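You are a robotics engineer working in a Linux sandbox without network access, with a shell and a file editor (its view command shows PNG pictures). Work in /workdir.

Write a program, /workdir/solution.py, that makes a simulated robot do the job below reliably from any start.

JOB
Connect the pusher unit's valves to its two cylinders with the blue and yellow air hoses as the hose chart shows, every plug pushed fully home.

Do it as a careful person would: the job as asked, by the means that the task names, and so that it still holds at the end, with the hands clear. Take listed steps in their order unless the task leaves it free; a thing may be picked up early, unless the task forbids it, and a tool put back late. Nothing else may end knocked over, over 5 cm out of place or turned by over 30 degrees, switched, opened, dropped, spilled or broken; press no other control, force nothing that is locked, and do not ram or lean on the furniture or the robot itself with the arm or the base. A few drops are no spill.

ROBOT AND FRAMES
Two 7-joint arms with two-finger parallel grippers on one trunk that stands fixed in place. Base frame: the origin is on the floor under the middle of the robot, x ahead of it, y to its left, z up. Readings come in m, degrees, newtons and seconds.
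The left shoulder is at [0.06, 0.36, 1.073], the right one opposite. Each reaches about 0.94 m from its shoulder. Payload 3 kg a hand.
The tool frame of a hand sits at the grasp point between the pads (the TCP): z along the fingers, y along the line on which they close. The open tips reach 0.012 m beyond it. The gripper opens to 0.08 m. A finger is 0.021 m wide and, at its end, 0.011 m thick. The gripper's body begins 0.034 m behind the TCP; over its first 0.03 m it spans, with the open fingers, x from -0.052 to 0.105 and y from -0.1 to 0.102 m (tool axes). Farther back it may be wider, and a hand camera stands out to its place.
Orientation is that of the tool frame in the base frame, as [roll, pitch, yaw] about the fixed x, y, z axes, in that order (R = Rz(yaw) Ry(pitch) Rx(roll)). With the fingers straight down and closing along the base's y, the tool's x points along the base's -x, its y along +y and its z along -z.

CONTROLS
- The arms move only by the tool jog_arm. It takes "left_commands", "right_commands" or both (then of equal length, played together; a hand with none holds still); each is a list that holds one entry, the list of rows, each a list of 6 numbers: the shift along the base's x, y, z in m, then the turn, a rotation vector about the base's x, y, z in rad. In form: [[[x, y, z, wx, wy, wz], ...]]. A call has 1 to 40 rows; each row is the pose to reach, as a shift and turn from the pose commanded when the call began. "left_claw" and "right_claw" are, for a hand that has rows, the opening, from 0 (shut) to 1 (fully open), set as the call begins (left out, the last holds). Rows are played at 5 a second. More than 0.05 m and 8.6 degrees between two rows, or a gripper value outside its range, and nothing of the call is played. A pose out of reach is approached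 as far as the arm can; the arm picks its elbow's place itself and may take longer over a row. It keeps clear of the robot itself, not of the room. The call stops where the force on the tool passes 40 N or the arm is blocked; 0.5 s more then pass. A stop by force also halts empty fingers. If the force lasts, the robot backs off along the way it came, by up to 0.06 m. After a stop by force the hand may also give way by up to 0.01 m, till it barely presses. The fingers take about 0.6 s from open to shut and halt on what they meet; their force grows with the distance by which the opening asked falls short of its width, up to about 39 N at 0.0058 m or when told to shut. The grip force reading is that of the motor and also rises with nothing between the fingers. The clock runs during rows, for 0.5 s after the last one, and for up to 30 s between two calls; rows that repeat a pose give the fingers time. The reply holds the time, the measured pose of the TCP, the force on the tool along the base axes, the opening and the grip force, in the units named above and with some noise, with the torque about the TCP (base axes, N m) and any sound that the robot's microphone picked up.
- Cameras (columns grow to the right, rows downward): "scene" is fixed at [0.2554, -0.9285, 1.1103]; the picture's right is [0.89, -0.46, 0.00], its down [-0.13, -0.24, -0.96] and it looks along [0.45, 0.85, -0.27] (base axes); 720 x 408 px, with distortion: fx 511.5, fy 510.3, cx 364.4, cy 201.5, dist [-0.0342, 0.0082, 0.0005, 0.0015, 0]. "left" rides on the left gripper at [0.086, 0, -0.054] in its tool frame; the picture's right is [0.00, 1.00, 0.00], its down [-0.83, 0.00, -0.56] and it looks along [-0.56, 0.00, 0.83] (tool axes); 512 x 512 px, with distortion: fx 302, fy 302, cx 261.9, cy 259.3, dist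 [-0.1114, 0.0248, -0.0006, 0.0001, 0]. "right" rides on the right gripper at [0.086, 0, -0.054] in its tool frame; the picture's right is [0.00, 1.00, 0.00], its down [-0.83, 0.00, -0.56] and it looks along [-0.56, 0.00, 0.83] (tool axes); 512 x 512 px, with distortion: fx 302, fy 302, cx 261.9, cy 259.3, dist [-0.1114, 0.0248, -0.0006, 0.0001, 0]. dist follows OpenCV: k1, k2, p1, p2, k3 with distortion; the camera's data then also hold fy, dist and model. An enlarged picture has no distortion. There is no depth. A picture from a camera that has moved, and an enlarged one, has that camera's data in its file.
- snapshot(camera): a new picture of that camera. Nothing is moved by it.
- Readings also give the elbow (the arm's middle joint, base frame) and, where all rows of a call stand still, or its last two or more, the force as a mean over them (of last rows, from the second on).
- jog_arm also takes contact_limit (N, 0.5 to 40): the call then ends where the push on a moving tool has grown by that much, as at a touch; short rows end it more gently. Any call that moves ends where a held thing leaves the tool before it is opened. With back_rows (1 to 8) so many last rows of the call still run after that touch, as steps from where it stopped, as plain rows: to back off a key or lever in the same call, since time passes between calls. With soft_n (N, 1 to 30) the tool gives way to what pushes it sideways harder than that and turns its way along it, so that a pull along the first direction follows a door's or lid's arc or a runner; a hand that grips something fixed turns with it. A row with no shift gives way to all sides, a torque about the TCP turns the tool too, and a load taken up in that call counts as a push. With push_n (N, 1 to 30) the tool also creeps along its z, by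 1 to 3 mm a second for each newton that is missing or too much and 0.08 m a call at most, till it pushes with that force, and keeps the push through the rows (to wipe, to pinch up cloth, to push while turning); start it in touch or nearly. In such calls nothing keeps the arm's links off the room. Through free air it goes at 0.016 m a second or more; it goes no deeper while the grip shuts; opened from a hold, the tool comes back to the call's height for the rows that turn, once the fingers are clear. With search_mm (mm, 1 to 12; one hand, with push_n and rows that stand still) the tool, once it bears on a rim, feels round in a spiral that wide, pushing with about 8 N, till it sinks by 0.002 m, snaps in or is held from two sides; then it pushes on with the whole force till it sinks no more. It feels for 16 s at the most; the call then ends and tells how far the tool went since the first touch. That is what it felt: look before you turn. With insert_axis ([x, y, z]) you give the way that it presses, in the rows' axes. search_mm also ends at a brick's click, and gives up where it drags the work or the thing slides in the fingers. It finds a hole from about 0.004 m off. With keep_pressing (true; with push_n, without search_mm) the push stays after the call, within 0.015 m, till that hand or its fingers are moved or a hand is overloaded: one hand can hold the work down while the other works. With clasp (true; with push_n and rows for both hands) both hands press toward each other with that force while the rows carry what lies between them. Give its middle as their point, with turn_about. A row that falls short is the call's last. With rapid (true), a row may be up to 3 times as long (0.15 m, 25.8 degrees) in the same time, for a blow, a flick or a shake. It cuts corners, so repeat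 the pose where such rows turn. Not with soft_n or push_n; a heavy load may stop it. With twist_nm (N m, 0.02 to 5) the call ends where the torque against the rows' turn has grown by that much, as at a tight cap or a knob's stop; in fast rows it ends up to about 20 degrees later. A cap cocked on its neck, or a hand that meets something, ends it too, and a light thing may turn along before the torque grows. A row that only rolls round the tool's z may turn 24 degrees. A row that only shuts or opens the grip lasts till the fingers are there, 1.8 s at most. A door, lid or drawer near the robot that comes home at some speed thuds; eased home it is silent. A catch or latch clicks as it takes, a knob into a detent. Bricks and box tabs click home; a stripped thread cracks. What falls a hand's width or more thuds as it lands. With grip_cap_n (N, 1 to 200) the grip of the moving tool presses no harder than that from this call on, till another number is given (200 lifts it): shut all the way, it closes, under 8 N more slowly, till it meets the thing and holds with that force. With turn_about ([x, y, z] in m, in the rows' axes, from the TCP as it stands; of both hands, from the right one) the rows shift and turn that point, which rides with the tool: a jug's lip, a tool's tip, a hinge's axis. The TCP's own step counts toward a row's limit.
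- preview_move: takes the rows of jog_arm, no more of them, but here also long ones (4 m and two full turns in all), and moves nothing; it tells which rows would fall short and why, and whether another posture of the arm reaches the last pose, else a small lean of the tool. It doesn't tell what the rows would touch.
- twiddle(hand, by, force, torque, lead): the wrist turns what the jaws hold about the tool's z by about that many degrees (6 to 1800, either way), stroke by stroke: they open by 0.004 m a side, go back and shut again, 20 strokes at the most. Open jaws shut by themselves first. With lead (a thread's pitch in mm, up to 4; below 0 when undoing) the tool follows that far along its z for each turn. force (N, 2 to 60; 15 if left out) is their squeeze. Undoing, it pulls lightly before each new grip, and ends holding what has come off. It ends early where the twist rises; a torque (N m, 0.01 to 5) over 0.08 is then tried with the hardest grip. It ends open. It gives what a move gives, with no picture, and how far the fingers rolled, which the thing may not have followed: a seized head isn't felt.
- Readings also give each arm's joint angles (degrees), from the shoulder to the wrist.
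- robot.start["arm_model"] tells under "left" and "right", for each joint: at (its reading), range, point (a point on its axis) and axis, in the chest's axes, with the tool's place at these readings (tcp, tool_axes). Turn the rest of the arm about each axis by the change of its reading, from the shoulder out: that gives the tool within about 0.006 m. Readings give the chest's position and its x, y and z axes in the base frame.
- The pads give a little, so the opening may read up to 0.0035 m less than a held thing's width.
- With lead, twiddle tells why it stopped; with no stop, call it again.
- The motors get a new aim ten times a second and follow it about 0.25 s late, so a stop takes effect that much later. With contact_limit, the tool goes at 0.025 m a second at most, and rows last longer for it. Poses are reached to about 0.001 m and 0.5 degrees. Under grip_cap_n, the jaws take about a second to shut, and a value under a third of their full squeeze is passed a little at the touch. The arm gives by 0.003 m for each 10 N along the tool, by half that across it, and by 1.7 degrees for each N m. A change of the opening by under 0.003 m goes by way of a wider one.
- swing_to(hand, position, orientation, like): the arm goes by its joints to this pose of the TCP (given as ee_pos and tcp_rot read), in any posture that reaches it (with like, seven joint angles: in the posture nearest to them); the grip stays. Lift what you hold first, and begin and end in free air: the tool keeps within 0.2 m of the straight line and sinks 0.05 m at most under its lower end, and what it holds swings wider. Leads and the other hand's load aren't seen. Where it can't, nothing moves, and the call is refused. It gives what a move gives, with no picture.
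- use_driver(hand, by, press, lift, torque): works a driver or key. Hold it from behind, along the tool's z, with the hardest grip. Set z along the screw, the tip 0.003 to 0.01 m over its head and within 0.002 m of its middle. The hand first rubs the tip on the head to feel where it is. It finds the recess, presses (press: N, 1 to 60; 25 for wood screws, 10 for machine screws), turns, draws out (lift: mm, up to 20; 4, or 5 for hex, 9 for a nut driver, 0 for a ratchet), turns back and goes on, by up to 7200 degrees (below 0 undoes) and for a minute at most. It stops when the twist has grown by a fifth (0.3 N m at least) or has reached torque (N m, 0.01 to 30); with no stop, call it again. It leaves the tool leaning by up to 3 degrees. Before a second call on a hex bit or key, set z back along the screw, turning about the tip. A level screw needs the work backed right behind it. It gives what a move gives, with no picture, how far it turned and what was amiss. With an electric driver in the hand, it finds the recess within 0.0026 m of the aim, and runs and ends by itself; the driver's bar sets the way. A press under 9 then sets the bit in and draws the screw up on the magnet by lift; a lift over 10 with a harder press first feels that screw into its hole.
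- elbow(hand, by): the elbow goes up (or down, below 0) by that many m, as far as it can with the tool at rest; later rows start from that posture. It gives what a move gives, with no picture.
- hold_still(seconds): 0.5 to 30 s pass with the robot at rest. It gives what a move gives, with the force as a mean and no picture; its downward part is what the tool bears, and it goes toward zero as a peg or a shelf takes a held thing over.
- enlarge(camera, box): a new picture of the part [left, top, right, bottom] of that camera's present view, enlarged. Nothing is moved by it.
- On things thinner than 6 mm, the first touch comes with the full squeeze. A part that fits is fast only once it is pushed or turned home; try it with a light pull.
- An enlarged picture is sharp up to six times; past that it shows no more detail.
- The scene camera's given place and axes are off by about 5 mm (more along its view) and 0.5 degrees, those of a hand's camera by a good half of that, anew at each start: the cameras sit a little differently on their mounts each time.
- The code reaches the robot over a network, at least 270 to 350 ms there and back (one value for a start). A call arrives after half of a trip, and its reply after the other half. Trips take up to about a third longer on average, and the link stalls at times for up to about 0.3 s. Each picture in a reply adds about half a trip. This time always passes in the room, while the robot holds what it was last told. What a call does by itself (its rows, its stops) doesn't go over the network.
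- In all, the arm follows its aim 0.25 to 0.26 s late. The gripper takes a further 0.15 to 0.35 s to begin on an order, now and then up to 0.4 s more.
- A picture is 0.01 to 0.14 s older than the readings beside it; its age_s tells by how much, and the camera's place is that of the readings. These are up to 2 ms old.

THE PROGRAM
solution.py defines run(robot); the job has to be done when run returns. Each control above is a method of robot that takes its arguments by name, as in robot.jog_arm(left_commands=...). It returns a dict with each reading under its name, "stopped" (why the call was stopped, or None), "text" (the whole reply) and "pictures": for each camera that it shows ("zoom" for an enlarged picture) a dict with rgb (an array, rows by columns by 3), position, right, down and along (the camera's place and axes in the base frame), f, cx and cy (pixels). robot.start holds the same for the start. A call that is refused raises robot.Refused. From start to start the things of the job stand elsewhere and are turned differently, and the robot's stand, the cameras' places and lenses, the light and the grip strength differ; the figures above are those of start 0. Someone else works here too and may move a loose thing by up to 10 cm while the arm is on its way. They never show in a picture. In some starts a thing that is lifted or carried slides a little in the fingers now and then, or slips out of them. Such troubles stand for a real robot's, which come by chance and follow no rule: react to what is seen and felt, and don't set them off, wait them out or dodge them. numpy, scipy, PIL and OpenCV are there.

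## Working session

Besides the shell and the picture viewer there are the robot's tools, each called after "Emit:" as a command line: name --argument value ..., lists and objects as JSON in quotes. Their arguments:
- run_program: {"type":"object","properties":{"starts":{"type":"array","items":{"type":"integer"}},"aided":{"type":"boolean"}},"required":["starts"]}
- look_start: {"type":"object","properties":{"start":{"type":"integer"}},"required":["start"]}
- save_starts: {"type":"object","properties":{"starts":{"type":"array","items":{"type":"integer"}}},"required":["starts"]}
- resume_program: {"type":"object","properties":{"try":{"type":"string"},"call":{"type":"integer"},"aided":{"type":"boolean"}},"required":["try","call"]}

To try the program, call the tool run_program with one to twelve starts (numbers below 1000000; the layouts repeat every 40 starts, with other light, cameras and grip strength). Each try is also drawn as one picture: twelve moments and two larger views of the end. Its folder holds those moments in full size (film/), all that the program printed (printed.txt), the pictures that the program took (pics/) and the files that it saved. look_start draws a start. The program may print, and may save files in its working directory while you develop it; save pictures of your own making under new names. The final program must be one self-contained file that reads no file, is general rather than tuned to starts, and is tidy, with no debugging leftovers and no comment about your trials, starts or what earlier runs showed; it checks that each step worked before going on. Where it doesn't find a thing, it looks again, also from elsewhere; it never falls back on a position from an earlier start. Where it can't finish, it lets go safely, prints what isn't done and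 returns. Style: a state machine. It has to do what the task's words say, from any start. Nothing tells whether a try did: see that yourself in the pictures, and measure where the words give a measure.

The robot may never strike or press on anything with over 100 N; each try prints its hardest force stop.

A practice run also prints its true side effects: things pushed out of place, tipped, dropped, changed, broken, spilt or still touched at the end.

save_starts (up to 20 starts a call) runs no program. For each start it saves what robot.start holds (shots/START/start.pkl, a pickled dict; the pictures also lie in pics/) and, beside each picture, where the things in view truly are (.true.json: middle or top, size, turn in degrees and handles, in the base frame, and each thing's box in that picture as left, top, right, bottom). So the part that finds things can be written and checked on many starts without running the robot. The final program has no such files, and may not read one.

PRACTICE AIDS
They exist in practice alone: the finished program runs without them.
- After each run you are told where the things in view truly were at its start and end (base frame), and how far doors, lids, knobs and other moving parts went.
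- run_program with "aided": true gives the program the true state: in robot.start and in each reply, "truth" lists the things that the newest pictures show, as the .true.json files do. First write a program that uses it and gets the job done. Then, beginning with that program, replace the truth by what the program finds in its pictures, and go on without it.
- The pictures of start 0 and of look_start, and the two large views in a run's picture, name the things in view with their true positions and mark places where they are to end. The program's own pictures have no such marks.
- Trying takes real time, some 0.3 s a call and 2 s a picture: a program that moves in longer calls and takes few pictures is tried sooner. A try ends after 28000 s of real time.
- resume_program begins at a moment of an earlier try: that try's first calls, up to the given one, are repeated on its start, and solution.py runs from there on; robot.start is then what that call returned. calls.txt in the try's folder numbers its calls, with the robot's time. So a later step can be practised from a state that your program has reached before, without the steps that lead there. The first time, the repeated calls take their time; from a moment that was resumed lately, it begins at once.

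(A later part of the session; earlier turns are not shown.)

Emit:
run_program --starts '[120,121,122,123,124,125,126,127,128,129,130,131]'

```text
start 120: the program ran to its end; ended at 977 s after 316 calls; force stops 0; side effects: none; picture: runs/045_start120/film.png
truly, at the start (base frame, m): blue air hose middle [0.653, -0.301, 0.743]; blue hose plug middle [0.646, -0.109, 0.747], turned 3.0 degrees; blue hose plug middle [0.656, -0.493, 0.747], turned -179.0 degrees; yellow air hose middle [0.625, -0.196, 0.743]; yellow hose plug middle [0.615, -0.004, 0.747], turned -177.0 degrees; yellow hose plug middle [0.638, -0.387, 0.747], turned 4.0 degrees; blue air hose middle [0.708, -0.075, 0.745]; blue hose plug middle [0.758, 0.111, 0.747], turned 168.0 degrees; blue hose plug middle [0.665, -0.262, 0.747], turned -14.0 degrees; yellow air hose middle [0.701, -0.226, 0.743]; yellow hose plug middle [0.631, -0.048, 0.747], turned -152.0 degrees; yellow hose plug middle [0.749, -0.411, 0.747], turned 12.0 degrees; guide pillar middle [0.7, 0.225, 0.784], turned 0.0 degrees; guide pillar middle [0.75, 0.225, 0.784], turned 0.0 degrees; guide pillar middle [0.8, 0.225, 0.784], turned 0.0 degrees; thick guide pillar middle [0.85, 0.225, 0.784], turned 0.0 degrees
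truly, at the end (base frame, m): blue air hose middle [0.687, -0.097, 0.757]; blue hose plug middle [0.787, -0.065, 0.776], turned -89.0 degrees; blue hose plug middle [0.787, -0.126, 0.776], turned -89.0 degrees; yellow air hose middle [0.695, -0.069, 0.762]; yellow hose plug middle [0.787, 0.025, 0.776], turned -89.0 degrees; yellow hose plug middle [0.787, -0.162, 0.776], turned -90.0 degrees; blue air hose middle [0.688, -0.245, 0.758]; blue hose plug middle [0.787, -0.295, 0.776], turned 90.0 degrees; blue hose plug middle [0.787, -0.198, 0.776], turned 90.0 degrees; yellow air hose middle [0.691, -0.306, 0.761]; yellow hose plug middle [0.787, -0.234, 0.776], turned 84.0 degrees; yellow hose plug middle [0.787, -0.385, 0.776], turned -94.0 degrees; guide pillar middle [0.7, 0.225, 0.784], turned 0.0 degrees; guide pillar middle [0.75, 0.225, 0.784], turned 0.0 degrees; guide pillar middle [0.8, 0.225, 0.784], turned 0.0 degrees; thick guide pillar middle [0.85, 0.225, 0.784], turned 0.0 degrees
Done: 1A to pusher 1 OUT.
Done: 1B to pusher 1 BACK.
Done: 2A to pusher 2 OUT.
Done: 2B to pusher 2 BACK.

start 121: the program ran to its end; ended at 893 s after 287 calls; force stops 0; side effects: none; picture: runs/045_start121/film.png
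truly, at the start (base frame, m): blue air hose middle [0.571, -0.194, 0.743]; blue hose plug middle [0.571, -0.002, 0.747], turned -180.0 degrees; blue hose plug middle [0.573, -0.386, 0.747], turned 0.0 degrees; yellow air hose middle [0.741, -0.094, 0.743]; yellow hose plug middle [0.745, 0.098, 0.747], turned 179.0 degrees; yellow hose plug middle [0.733, -0.285, 0.747], turned -4.0 degrees; blue air hose middle [0.664, -0.282, 0.743]; blue hose plug middle [0.666, -0.09, 0.747], turned 180.0 degrees; blue hose plug middle [0.664, -0.474, 0.747], turned 0.0 degrees; yellow air hose middle [0.734, -0.166, 0.745]; yellow hose plug middle [0.775, 0.021, 0.747], turned 166.0 degrees; yellow hose plug middle [0.717, -0.356, 0.747], turned -1.0 degrees; guide pillar middle [0.7, 0.225, 0.784], turned 0.0 degrees
truly, at the end (base frame, m): blue air hose middle [0.687, -0.097, 0.757]; blue hose plug middle [0.787, -0.126, 0.776], turned 90.0 degrees; blue hose plug middle [0.787, -0.065, 0.776], turned 91.0 degrees; yellow air hose middle [0.695, -0.07, 0.762]; yellow hose plug middle [0.787, -0.162, 0.776], turned -91.0 degrees; yellow hose plug middle [0.787, 0.025, 0.775], turned -100.0 degrees; blue air hose middle [0.689, -0.243, 0.757]; blue hose plug middle [0.787, -0.295, 0.776], turned 86.0 degrees; blue hose plug middle [0.787, -0.198, 0.776], turned -91.0 degrees; yellow air hose middle [0.691, -0.308, 0.761]; yellow hose plug middle [0.787, -0.385, 0.776], turned 88.0 degrees; yellow hose plug middle [0.787, -0.234, 0.776], turned -92.0 degrees; bronze filter middle [0.705, -0.62, 0.757], turned 0.0 degrees; bronze filter middle [0.755, -0.62, 0.757], turned 0.0 degrees; bronze filter middle [0.805, -0.62, 0.757], turned 0.0 degrees; pick head body middle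 [0.625, -0.78, 0.769], turned -84.0 degrees
Done: 1A to pusher 1 OUT.
Done: 1B to pusher 1 BACK.
Done: 2A to pusher 2 OUT.
Done: 2B to pusher 2 BACK.

start 122: the program ran to its end; ended at 935 s after 300 calls; force stops 0; side effects: none; picture: runs/045_start122/film.png
truly, at the start (base frame, m): blue air hose middle [0.713, -0.225, 0.743]; blue hose plug middle [0.692, -0.034, 0.747], turned -174.0 degrees; blue hose plug middle [0.736, -0.416, 0.747], turned 7.0 degrees; yellow air hose middle [0.621, -0.143, 0.743]; yellow hose plug middle [0.632, 0.049, 0.747], turned 177.0 degrees; yellow hose plug middle [0.611, -0.335, 0.747], turned -3.0 degrees; blue air hose middle [0.674, -0.043, 0.743]; blue hose plug middle [0.694, 0.148, 0.747], turned 174.0 degrees; blue hose plug middle [0.657, -0.234, 0.747], turned -6.0 degrees; yellow air hose middle [0.758, -0.244, 0.743]; yellow hose plug middle [0.743, -0.052, 0.747], turned -175.0 degrees; yellow hose plug middle [0.774, -0.435, 0.747], turned 5.0 degrees; guide pillar middle [0.7, 0.275, 0.784], turned 0.0 degrees; guide pillar middle [0.75, 0.275, 0.784], turned 0.0 degrees; guide pillar middle [0.8, 0.275, 0.784], turned 0.0 degrees; bronze filter middle [0.705, -0.57, 0.757], turned 0.0 degrees
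truly, at the end (base frame, m): blue air hose middle [0.688, -0.194, 0.757]; blue hose plug middle [0.787, -0.245, 0.775], turned 86.0 degrees; blue hose plug middle [0.787, -0.148, 0.776], turned 97.0 degrees; yellow air hose middle [0.696, -0.021, 0.757]; yellow hose plug middle [0.787, -0.112, 0.776], turned 91.0 degrees; yellow hose plug middle [0.787, 0.075, 0.776], turned 92.0 degrees; blue air hose middle [0.687, -0.044, 0.758]; blue hose plug middle [0.787, -0.076, 0.776], turned 87.0 degrees; blue hose plug middle [0.787, -0.015, 0.776], turned 92.0 degrees; yellow air hose middle [0.692, -0.261, 0.757]; yellow hose plug middle [0.787, -0.335, 0.776], turned -85.0 degrees; yellow hose plug middle [0.787, -0.184, 0.776], turned -90.0 degrees; guide pillar middle [0.7, 0.275, 0.784], turned 0.0 degrees; guide pillar middle [0.75, 0.275, 0.784], turned 0.0 degrees; guide pillar middle [0.8, 0.275, 0.784], turned 0.0 degrees; thick guide pillar middle [0.85, 0.275, 0.784], turned 0.0 degrees
Done: 1A to pusher 1 OUT.
Done: 1B to pusher 1 BACK.
Done: 2A to pusher 2 OUT.
Done: 2B to pusher 2 BACK.

start 123: the program ran to its end; ended at 1050 s after 331 calls; force stops 0; side effects: none; picture: runs/045_start123/film.png
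truly, at the start (base frame, m): blue air hose middle [0.598, -0.2, 0.743]; blue hose plug middle [0.584, -0.009, 0.747], turned -175.0 degrees; blue hose plug middle [0.615, -0.392, 0.747], turned 5.0 degrees; yellow air hose middle [0.75, -0.253, 0.743]; yellow hose plug middle [0.743, -0.061, 0.747], turned -177.0 degrees; yellow hose plug middle [0.76, -0.444, 0.747], turned 3.0 degrees; blue air hose middle [0.669, -0.196, 0.743]; blue hose plug middle [0.677, -0.004, 0.747], turned 178.0 degrees; blue hose plug middle [0.663, -0.388, 0.747], turned -2.0 degrees; yellow air hose middle [0.69, -0.103, 0.743]; yellow hose plug middle [0.684, 0.089, 0.747], turned -178.0 degrees; yellow hose plug middle [0.698, -0.294, 0.747], turned 2.0 degrees; guide pillar middle [0.7, 0.275, 0.784], turned 0.0 degrees; guide pillar middle [0.75, 0.275, 0.784], turned 0.0 degrees; guide pillar middle [0.8, 0.275, 0.784], turned 0.0 degrees; cavity insert middle [0.62, 0.365, 0.752], turned 6.0 degrees
truly, at the end (base frame, m): blue air hose middle [0.688, -0.196, 0.758]; blue hose plug middle [0.787, -0.245, 0.776], turned 91.0 degrees; blue hose plug middle [0.787, -0.148, 0.776], turned 92.0 degrees; yellow air hose middle [0.696, -0.02, 0.757]; yellow hose plug middle [0.787, 0.075, 0.776], turned -89.0 degrees; yellow hose plug middle [0.787, -0.112, 0.776], turned -90.0 degrees; blue air hose middle [0.687, -0.049, 0.757]; blue hose plug middle [0.787, -0.015, 0.776], turned 85.0 degrees; blue hose plug middle [0.787, -0.076, 0.776], turned 92.0 degrees; yellow air hose middle [0.692, -0.26, 0.758]; yellow hose plug middle [0.787, -0.184, 0.776], turned 88.0 degrees; yellow hose plug middle [0.787, -0.335, 0.776], turned -87.0 degrees; bronze filter middle [0.705,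 -0.57, 0.757], turned 0.0 degrees; bronze filter middle [0.755, -0.57, 0.757], turned 0.0 degrees; bronze filter middle [0.805, -0.57, 0.757], turned 0.0 degrees; pick head body middle [0.625, -0.73, 0.769], turned -84.0 degrees
Done: 1A to pusher 1 OUT.
Done: 1B to pusher 1 BACK.
Done: 2A to pusher 2 OUT.
Done: 2B to pusher 2 BACK.

start 124: the program ran to its end; ended at 1153 s after 372 calls; force stops 0; side effects: none; picture: runs/045_start124/film.png
truly, at the start (base frame, m): blue air hose middle [0.637, -0.288, 0.743]; blue hose plug middle [0.587, -0.103, 0.747], turned -165.0 degrees; blue hose plug middle [0.689, -0.473, 0.747], turned 15.0 degrees; yellow air hose middle [0.658, -0.111, 0.743]; yellow hose plug middle [0.672, 0.08, 0.747], turned 176.0 degrees; yellow hose plug middle [0.657, -0.303, 0.747], turned 3.0 degrees; blue air hose middle [0.7, -0.194, 0.746]; blue hose plug middle [0.789, -0.025, 0.747], turned 159.0 degrees; blue hose plug middle [0.587, -0.348, 0.747], turned -47.0 degrees; yellow air hose middle [0.703, -0.178, 0.745]; yellow hose plug middle [0.693, 0.013, 0.747], turned -177.0 degrees; yellow hose plug middle [0.719, -0.37, 0.747], turned 4.0 degrees; guide pillar middle [0.7, 0.225, 0.784], turned 0.0 degrees; guide pillar middle [0.75, 0.225, 0.784], turned 0.0 degrees; cavity insert middle [0.62, 0.315, 0.752], turned 6.0 degrees; guide pillar middle [0.8, 0.225, 0.784], turned 0.0 degrees
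truly, at the end (base frame, m): blue air hose middle [0.687, -0.099, 0.758]; blue hose plug middle [0.787, -0.126, 0.776], turned -84.0 degrees; blue hose plug middle [0.787, -0.065, 0.776], turned 86.0 degrees; yellow air hose middle [0.697, -0.07, 0.757]; yellow hose plug middle [0.787, -0.162, 0.776], turned -90.0 degrees; yellow hose plug middle [0.787, 0.025, 0.775], turned -92.0 degrees; blue air hose middle [0.689, -0.246, 0.758]; blue hose plug middle [0.787, -0.295, 0.776], turned -89.0 degrees; blue hose plug middle [0.787, -0.198, 0.776], turned -90.0 degrees; yellow air hose middle [0.692, -0.309, 0.757]; yellow hose plug middle [0.787, -0.234, 0.776], turned 87.0 degrees; yellow hose plug middle [0.787, -0.385, 0.776], turned -101.0 degrees; bronze filter middle [0.705, -0.62, 0.757], turned 0.0 degrees; bronze filter middle [0.755, -0.62, 0.757], turned 0.0 degrees; bronze filter middle [0.805, -0.62, 0.757], turned 0.0 degrees; pick head body middle [0.625, -0.78, 0.769], turned -84.0 degrees
Done: 1A to pusher 1 OUT.
Done: 1B to pusher 1 BACK.
Done: 2A to pusher 2 OUT.
Done: 2B to pusher 2 BACK.

start 125: the program ran to its end; ended at 823 s after 266 calls; force stops 0; side effects: none; picture: runs/045_start125/film.png
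truly, at the start (base frame, m): blue air hose middle [0.691, -0.295, 0.743]; blue hose plug middle [0.758, -0.115, 0.747], turned 161.0 degrees; blue hose plug middle [0.63, -0.476, 0.747], turned -16.0 degrees; yellow air hose middle [0.69, -0.094, 0.745]; yellow hose plug middle [0.623, 0.085, 0.747], turned -162.0 degrees; yellow hose plug middle [0.778, -0.264, 0.747], turned 27.0 degrees; blue air hose middle [0.709, -0.264, 0.745]; blue hose plug middle [0.661, -0.079, 0.747], turned -162.0 degrees; blue hose plug middle [0.74, -0.453, 0.747], turned 5.0 degrees; yellow air hose middle [0.647, -0.193, 0.746]; yellow hose plug middle [0.721, -0.016, 0.747], turned -22.0 degrees; yellow hose plug middle [0.562, -0.365, 0.747], turned 155.0 degrees; guide pillar middle [0.7, 0.225, 0.784], turned 0.0 degrees; guide pillar middle [0.75, 0.225, 0.784], turned 0.0 degrees; guide pillar middle [0.8, 0.225, 0.784], turned 0.0 degrees; cavity insert middle [0.62, 0.315, 0.752], turned 6.0 degrees
truly, at the end (base frame, m): blue air hose middle [0.688, -0.244, 0.757]; blue hose plug middle [0.787, -0.295, 0.776], turned 86.0 degrees; blue hose plug middle [0.787, -0.198, 0.776], turned 107.0 degrees; yellow air hose middle [0.696, -0.069, 0.758]; yellow hose plug middle [0.787, -0.162, 0.776], turned 90.0 degrees; yellow hose plug middle [0.787, 0.025, 0.776], turned 90.0 degrees; blue air hose middle [0.688, -0.098, 0.758]; blue hose plug middle [0.787, -0.126, 0.776], turned -90.0 degrees; blue hose plug middle [0.787, -0.065, 0.775], turned -93.0 degrees; yellow air hose middle [0.692, -0.311, 0.757]; yellow hose plug middle [0.787, -0.385, 0.776], turned -88.0 degrees; yellow hose plug middle [0.787, -0.234, 0.776], turned -90.0 degrees; guide pillar middle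 [0.7, 0.225, 0.784], turned 0.0 degrees; guide pillar middle [0.75, 0.225, 0.784], turned 0.0 degrees; guide pillar middle [0.8, 0.225, 0.784], turned 0.0 degrees; thick guide pillar middle [0.85, 0.225, 0.784], turned 0.0 degrees
Done: 1A to pusher 1 OUT.
Done: 1B to pusher 1 BACK.
Done: 2A to pusher 2 OUT.
Done: 2B to pusher 2 BACK.

start 126: the program ran to its end; ended at 915 s after 292 calls; force stops 0; side effects: none; picture: runs/045_start126/film.png
truly, at the start (base frame, m): blue air hose middle [0.62, -0.26, 0.743]; blue hose plug middle [0.613, -0.069, 0.747], turned -177.0 degrees; blue hose plug middle [0.63, -0.452, 0.747], turned 3.0 degrees; yellow air hose middle [0.683, -0.267, 0.743]; yellow hose plug middle [0.69, -0.076, 0.747], turned 178.0 degrees; yellow hose plug middle [0.677, -0.459, 0.747], turned -2.0 degrees; blue air hose middle [0.715, -0.079, 0.745]; blue hose plug middle [0.689, 0.111, 0.747], turned -173.0 degrees; blue hose plug middle [0.756, -0.266, 0.747], turned 12.0 degrees; yellow air hose middle [0.725, -0.162, 0.743]; yellow hose plug middle [0.744, 0.029, 0.747], turned 178.0 degrees; yellow hose plug middle [0.703, -0.352, 0.747], turned -5.0 degrees; guide pillar middle [0.7, 0.225, 0.784], turned 0.0 degrees; cavity insert middle [0.62, 0.315, 0.752], turned 6.0 degrees; guide pillar middle [0.75, 0.225, 0.784], turned 0.0 degrees; guide pillar middle [0.8, 0.225, 0.784], turned 0.0 degrees
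truly, at the end (base frame, m): blue air hose middle [0.688, -0.246, 0.758]; blue hose plug middle [0.787, -0.295, 0.776], turned 90.0 degrees; blue hose plug middle [0.787, -0.198, 0.776], turned 87.0 degrees; yellow air hose middle [0.693, -0.309, 0.758]; yellow hose plug middle [0.787, -0.385, 0.776], turned -90.0 degrees; yellow hose plug middle [0.787, -0.234, 0.776], turned -90.0 degrees; blue air hose middle [0.687, -0.091, 0.757]; blue hose plug middle [0.787, -0.126, 0.776], turned 88.0 degrees; blue hose plug middle [0.787, -0.065, 0.776], turned 91.0 degrees; yellow air hose middle [0.695, -0.07, 0.762]; yellow hose plug middle [0.787, -0.162, 0.776], turned -85.0 degrees; yellow hose plug middle [0.787, 0.025, 0.776], turned 83.0 degrees; bronze filter middle [0.705, -0.62, 0.757], turned 0.0 degrees; bronze filter middle [0.755, -0.62, 0.757], turned 0.0 degrees; bronze filter middle [0.805, -0.62, 0.757], turned 0.0 degrees
Done: 1A to pusher 1 OUT.
Done: 1B to pusher 1 BACK.
Done: 2A to pusher 2 OUT.
Done: 2B to pusher 2 BACK.

start 127: the program ran to its end; ended at 1015 s after 327 calls; force stops 0; side effects: none; picture: runs/045_start127/film.png
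truly, at the start (base frame, m): blue air hose middle [0.573, -0.072, 0.743]; blue hose plug middle [0.568, 0.12, 0.747], turned -178.0 degrees; blue hose plug middle [0.579, -0.264, 0.747], turned 2.0 degrees; yellow air hose middle [0.631, -0.117, 0.743]; yellow hose plug middle [0.623, 0.075, 0.747], turned -177.0 degrees; yellow hose plug middle [0.641, -0.309, 0.747], turned 3.0 degrees; blue air hose middle [0.66, -0.184, 0.743]; blue hose plug middle [0.657, 0.007, 0.747], turned -179.0 degrees; blue hose plug middle [0.665, -0.376, 0.747], turned 1.0 degrees; yellow air hose middle [0.753, -0.103, 0.743]; yellow hose plug middle [0.746, 0.089, 0.747], turned -177.0 degrees; yellow hose plug middle [0.763, -0.295, 0.747], turned 3.0 degrees; guide pillar middle [0.7, 0.275, 0.784], turned 0.0 degrees; guide pillar middle [0.75, 0.275, 0.784], turned 0.0 degrees; cavity insert middle [0.62, 0.365, 0.752], turned 6.0 degrees; bronze filter middle [0.705, -0.57, 0.757], turned 0.0 degrees
truly, at the end (base frame, m): blue air hose middle [0.688, -0.196, 0.757]; blue hose plug middle [0.787, -0.148, 0.776], turned 89.0 degrees; blue hose plug middle [0.787, -0.245, 0.776], turned -91.0 degrees; yellow air hose middle [0.697, -0.022, 0.757]; yellow hose plug middle [0.787, -0.112, 0.776], turned 90.0 degrees; yellow hose plug middle [0.787, 0.075, 0.776], turned 90.0 degrees; blue air hose middle [0.687, -0.049, 0.758]; blue hose plug middle [0.787, -0.015, 0.776], turned -95.0 degrees; blue hose plug middle [0.787, -0.076, 0.776], turned 90.0 degrees; yellow air hose middle [0.691, -0.259, 0.761]; yellow hose plug middle [0.787, -0.184, 0.776], turned 89.0 degrees; yellow hose plug middle [0.787, -0.335, 0.776], turned -89.0 degrees; bronze filter middle [0.705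, -0.57, 0.757], turned 0.0 degrees; bronze filter middle [0.755, -0.57, 0.757], turned 0.0 degrees; bronze filter middle [0.805, -0.57, 0.757], turned 0.0 degrees; pick head body middle [0.625, -0.73, 0.769], turned -84.0 degrees
Done: 1A to pusher 1 OUT.
Done: 1B to pusher 1 BACK.
Done: 2A to pusher 2 OUT.
Done: 2B to pusher 2 BACK.

start 128: the program ran to its end; ended at 893 s after 285 calls; force stops 0; side effects: none; picture: runs/045_start128/film.png
truly, at the start (base frame, m): blue air hose middle [0.588, -0.161, 0.743]; blue hose plug middle [0.592, 0.031, 0.747], turned 179.0 degrees; blue hose plug middle [0.586, -0.353, 0.747], turned -1.0 degrees; yellow air hose middle [0.739, -0.278, 0.743]; yellow hose plug middle [0.788, -0.093, 0.747], turned 160.0 degrees; yellow hose plug middle [0.725, -0.468, 0.747], turned 1.0 degrees; blue air hose middle [0.648, -0.247, 0.743]; blue hose plug middle [0.674, -0.057, 0.747], turned 172.0 degrees; blue hose plug middle [0.623, -0.437, 0.747], turned -8.0 degrees; yellow air hose middle [0.742, -0.115, 0.745]; yellow hose plug middle [0.734, 0.075, 0.747], turned -4.0 degrees; yellow hose plug middle [0.787, -0.3, 0.747], turned -150.0 degrees; bronze filter middle [0.705, -0.62, 0.757], turned 0.0 degrees
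truly, at the end (base frame, m): blue air hose middle [0.688, -0.098, 0.757]; blue hose plug middle [0.787, -0.065, 0.776], turned -92.0 degrees; blue hose plug middle [0.787, -0.126, 0.776], turned 90.0 degrees; yellow air hose middle [0.691, -0.307, 0.761]; yellow hose plug middle [0.787, -0.385, 0.776], turned -90.0 degrees; yellow hose plug middle [0.787, -0.234, 0.776], turned -91.0 degrees; blue air hose middle [0.688, -0.247, 0.757]; blue hose plug middle [0.787, -0.295, 0.776], turned 90.0 degrees; blue hose plug middle [0.787, -0.198, 0.776], turned 91.0 degrees; yellow air hose middle [0.695, -0.07, 0.761]; yellow hose plug middle [0.787, -0.162, 0.776], turned -84.0 degrees; yellow hose plug middle [0.787, 0.025, 0.775], turned 101.0 degrees; bronze filter middle [0.705, -0.62, 0.757], turned 0.0 degrees; bronze filter middle [0.755, -0.62, 0.757], turned 0.0 degrees; bronze filter middle [0.805, -0.62, 0.757], turned 0.0 degrees; pick head body middle [0.625, -0.78, 0.769], turned -84.0 degrees
Done: 1A to pusher 1 OUT.
Done: 1B to pusher 1 BACK.
Done: 2A to pusher 2 OUT.
Done: 2B to pusher 2 BACK.

start 129: the program ran to its end; ended at 1116 s after 371 calls; force stops 0; side effects: none; picture: runs/045_start129/film.png
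truly, at the start (base frame, m): blue air hose middle [0.653, -0.26, 0.745]; blue hose plug middle [0.59, -0.079, 0.747], turned 20.0 degrees; blue hose plug middle [0.704, -0.445, 0.747], turned -166.0 degrees; yellow air hose middle [0.645, -0.06, 0.745]; yellow hose plug middle [0.683, 0.128, 0.747], turned 169.0 degrees; yellow hose plug middle [0.59, -0.244, 0.747], turned -42.0 degrees; blue air hose middle [0.645, -0.194, 0.743]; blue hose plug middle [0.706, -0.012, 0.747], turned 163.0 degrees; blue hose plug middle [0.572, -0.371, 0.747], turned -27.0 degrees; yellow air hose middle [0.761, -0.138, 0.743]; yellow hose plug middle [0.761, 0.054, 0.747], turned -180.0 degrees; yellow hose plug middle [0.764, -0.33, 0.747], turned 1.0 degrees; bronze filter middle [0.705, -0.62, 0.757], turned 0.0 degrees
truly, at the end (base frame, m): blue air hose middle [0.688, -0.244, 0.758]; blue hose plug middle [0.787, -0.198, 0.776], turned -90.0 degrees; blue hose plug middle [0.787, -0.295, 0.776], turned -90.0 degrees; yellow air hose middle [0.696, -0.069, 0.759]; yellow hose plug middle [0.787, -0.162, 0.776], turned 90.0 degrees; yellow hose plug middle [0.787, 0.025, 0.776], turned 89.0 degrees; blue air hose middle [0.687, -0.093, 0.758]; blue hose plug middle [0.787, -0.126, 0.776], turned 88.0 degrees; blue hose plug middle [0.787, -0.065, 0.776], turned 91.0 degrees; yellow air hose middle [0.691, -0.311, 0.758]; yellow hose plug middle [0.787, -0.385, 0.776], turned 90.0 degrees; yellow hose plug middle [0.785, -0.234, 0.776], turned 89.0 degrees; guide pillar middle [0.7, 0.225, 0.784], turned 0.0 degrees; guide pillar middle [0.75, 0.225, 0.784], turned 0.0 degrees; guide pillar middle [0.8, 0.225, 0.784], turned 0.0 degrees; thick guide pillar middle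 [0.85, 0.225, 0.784], turned 0.0 degrees
Done: 1A to pusher 1 OUT.
Done: 1B to pusher 1 BACK.
Done: 2A to pusher 2 OUT.
Done: 2B to pusher 2 BACK.

start 130: the program ran to its end; ended at 869 s after 294 calls; force stops 0; side effects: none; picture: runs/045_start130/film.png
truly, at the start (base frame, m): blue air hose middle [0.59, -0.268, 0.743]; blue hose plug middle [0.597, -0.076, 0.747], turned 178.0 degrees; blue hose plug middle [0.584, -0.46, 0.747], turned -2.0 degrees; yellow air hose middle [0.728, -0.271, 0.743]; yellow hose plug middle [0.736, -0.079, 0.747], turned -180.0 degrees; yellow hose plug middle [0.713, -0.462, 0.747], turned -5.0 degrees; blue air hose middle [0.649, -0.117, 0.743]; blue hose plug middle [0.622, 0.073, 0.747], turned -171.0 degrees; blue hose plug middle [0.679, -0.306, 0.747], turned 9.0 degrees; yellow air hose middle [0.761, -0.177, 0.743]; yellow hose plug middle [0.75, 0.015, 0.747], turned -174.0 degrees; yellow hose plug middle [0.771, -0.369, 0.747], turned 3.0 degrees; guide pillar middle [0.7, 0.225, 0.784], turned 0.0 degrees
truly, at the end (base frame, m): blue air hose middle [0.687, -0.098, 0.758]; blue hose plug middle [0.787, -0.126, 0.776], turned -88.0 degrees; blue hose plug middle [0.787, -0.065, 0.776], turned -86.0 degrees; yellow air hose middle [0.697, -0.07, 0.757]; yellow hose plug middle [0.787, -0.162, 0.776], turned -90.0 degrees; yellow hose plug middle [0.787, 0.025, 0.776], turned -91.0 degrees; blue air hose middle [0.688, -0.242, 0.757]; blue hose plug middle [0.787, -0.198, 0.776], turned -84.0 degrees; blue hose plug middle [0.787, -0.295, 0.776], turned -93.0 degrees; yellow air hose middle [0.692, -0.311, 0.757]; yellow hose plug middle [0.787, -0.234, 0.776], turned 88.0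 degrees; yellow hose plug middle [0.787, -0.385, 0.776], turned -108.0 degrees; bronze filter middle [0.705, -0.62, 0.757], turned 0.0 degrees; bronze filter middle [0.755, -0.62, 0.757], turned 0.0 degrees; bronze filter middle [0.805, -0.62, 0.757], turned 0.0 degrees; pick head body middle [0.625, -0.78, 0.769], turned -84.0 degrees
Done: 1A to pusher 1 OUT.
Done: 1B to pusher 1 BACK.
Done: 2A to pusher 2 OUT.
Done: 2B to pusher 2 BACK.

start 131: the program ran to its end; ended at 865 s after 288 calls; force stops 0; side effects: none; picture: runs/045_start131/film.png
truly, at the start (base frame, m): blue air hose middle [0.727, -0.103, 0.743]; blue hose plug middle [0.704, 0.086, 0.747], turned 12.0 degrees; blue hose plug middle [0.715, -0.293, 0.747], turned 171.0 degrees; yellow air hose middle [0.624, -0.269, 0.745]; yellow hose plug middle [0.572, -0.087, 0.747], turned -152.0 degrees; yellow hose plug middle [0.628, -0.458, 0.747], turned -7.0 degrees; blue air hose middle [0.631, -0.188, 0.743]; blue hose plug middle [0.662, 0.001, 0.747], turned 170.0 degrees; blue hose plug middle [0.616, -0.379, 0.747], turned 0.0 degrees; yellow air hose middle [0.748, -0.22, 0.745]; yellow hose plug middle [0.673, -0.047, 0.747], turned -143.0 degrees; yellow hose plug middle [0.779, -0.408, 0.747], turned 1.0 degrees; guide pillar middle [0.7, 0.225, 0.784], turned 0.0 degrees; guide pillar middle [0.75, 0.225, 0.784], turned 0.0 degrees
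truly, at the end (base frame, m): blue air hose middle [0.688, -0.243, 0.756]; blue hose plug middle [0.787, -0.198, 0.776], turned 83.0 degrees; blue hose plug middle [0.787, -0.295, 0.775], turned -101.0 degrees; yellow air hose middle [0.691, -0.311, 0.757]; yellow hose plug middle [0.787, -0.385, 0.776], turned 89.0 degrees; yellow hose plug middle [0.787, -0.234, 0.776], turned 92.0 degrees; blue air hose middle [0.687, -0.098, 0.758]; blue hose plug middle [0.787, -0.065, 0.776], turned -91.0 degrees; blue hose plug middle [0.787, -0.126, 0.776], turned -96.0 degrees; yellow air hose middle [0.696, -0.068, 0.759]; yellow hose plug middle [0.787, -0.162, 0.776], turned 90.0 degrees; yellow hose plug middle [0.787, 0.025, 0.776], turned 90.0 degrees; guide pillar middle [0.7, 0.225, 0.784], turned 0.0 degrees; guide pillar middle [0.75, 0.225, 0.784], turned 0.0 degrees; guide pillar middle [0.8, 0.225, 0.784], turned 0.0 degrees; thick guide pillar middle [0.85, 0.225, 0.784], turned 0.0 degrees
Done: 1A to pusher 1 OUT.
Done: 1B to pusher 1 BACK.
Done: 2A to pusher 2 OUT.
Done: 2B to pusher 2 BACK.
```

View /workdir/runs/045_start129/film.png

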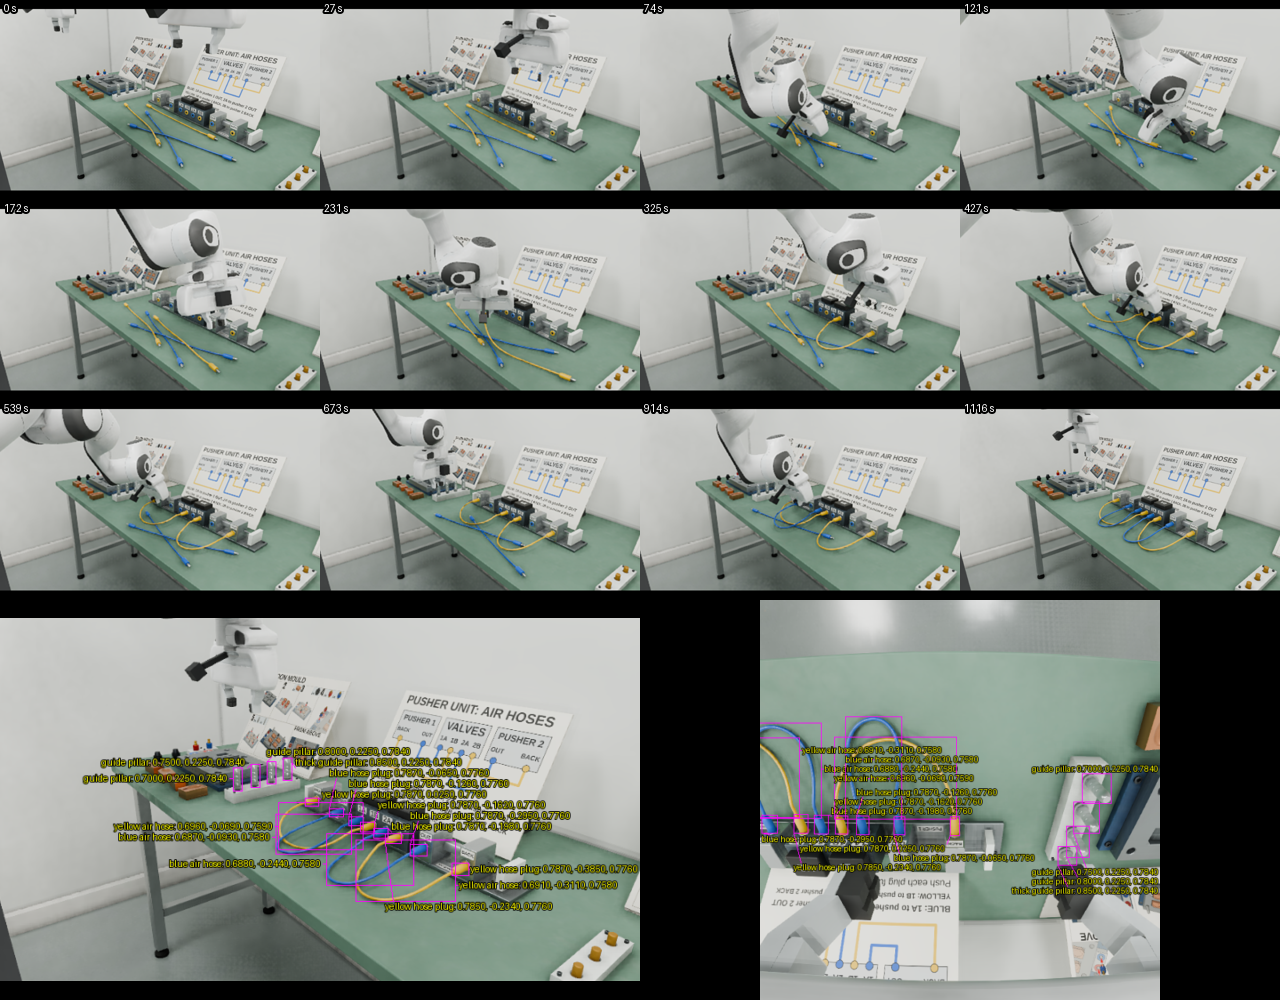

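```bash
cd /workdir; ls runs/045_start129 runs/045_start129/film; ls runs/045_start129/pics | wc -l; ls runs/045_start129/pics | head -20; head -5 runs/045_start129/calls.txt; cat runs/045_start129/pics/$(ls runs/045_start129/pics | grep json | sed -n 12p)
```

```text
runs/045_start129:
calls.txt
film
film.png
pics
printed.txt
solution.py

runs/045_start129/film:
00_0s.png
01_27s.png
02_74s.png
03_121s.png
04_172s.png
05_231s.png
06_325s.png
07_427s.png
08_539s.png
09_673s.png
10_914s.png
11_1116s.png
192
000_left.json
000_left.png
000_right.json
000_right.png
000_scene.json
000_scene.png
004_right.json
004_right.png
006_right.json
006_right.png
009_right.json
009_right.png
011_right.json
011_right.png
014_right.json
014_right.png
016_right.json
016_right.png
019_right.json
019_right.png
1 3.8 s jog_arm
2 6.6 s jog_arm
3 7.0 s snapshot
4 9.6 s jog_arm
5 9.9 s snapshot
{"position": [0.6256, -0.1017, 1.0616], "right": [-0.0043, 1.0, 0.0031], "down": [0.9448, 0.003, 0.3277], "along": [0.3276, 0.0043, -0.9448], "f": 302.0, "cx": 261.9, "cy": 259.3, "fy": 302.0, "dist": [-0.1114, 0.0248, -0.0006, 0.0001, 0], "model": "radial", "age_s": 0.104}
```

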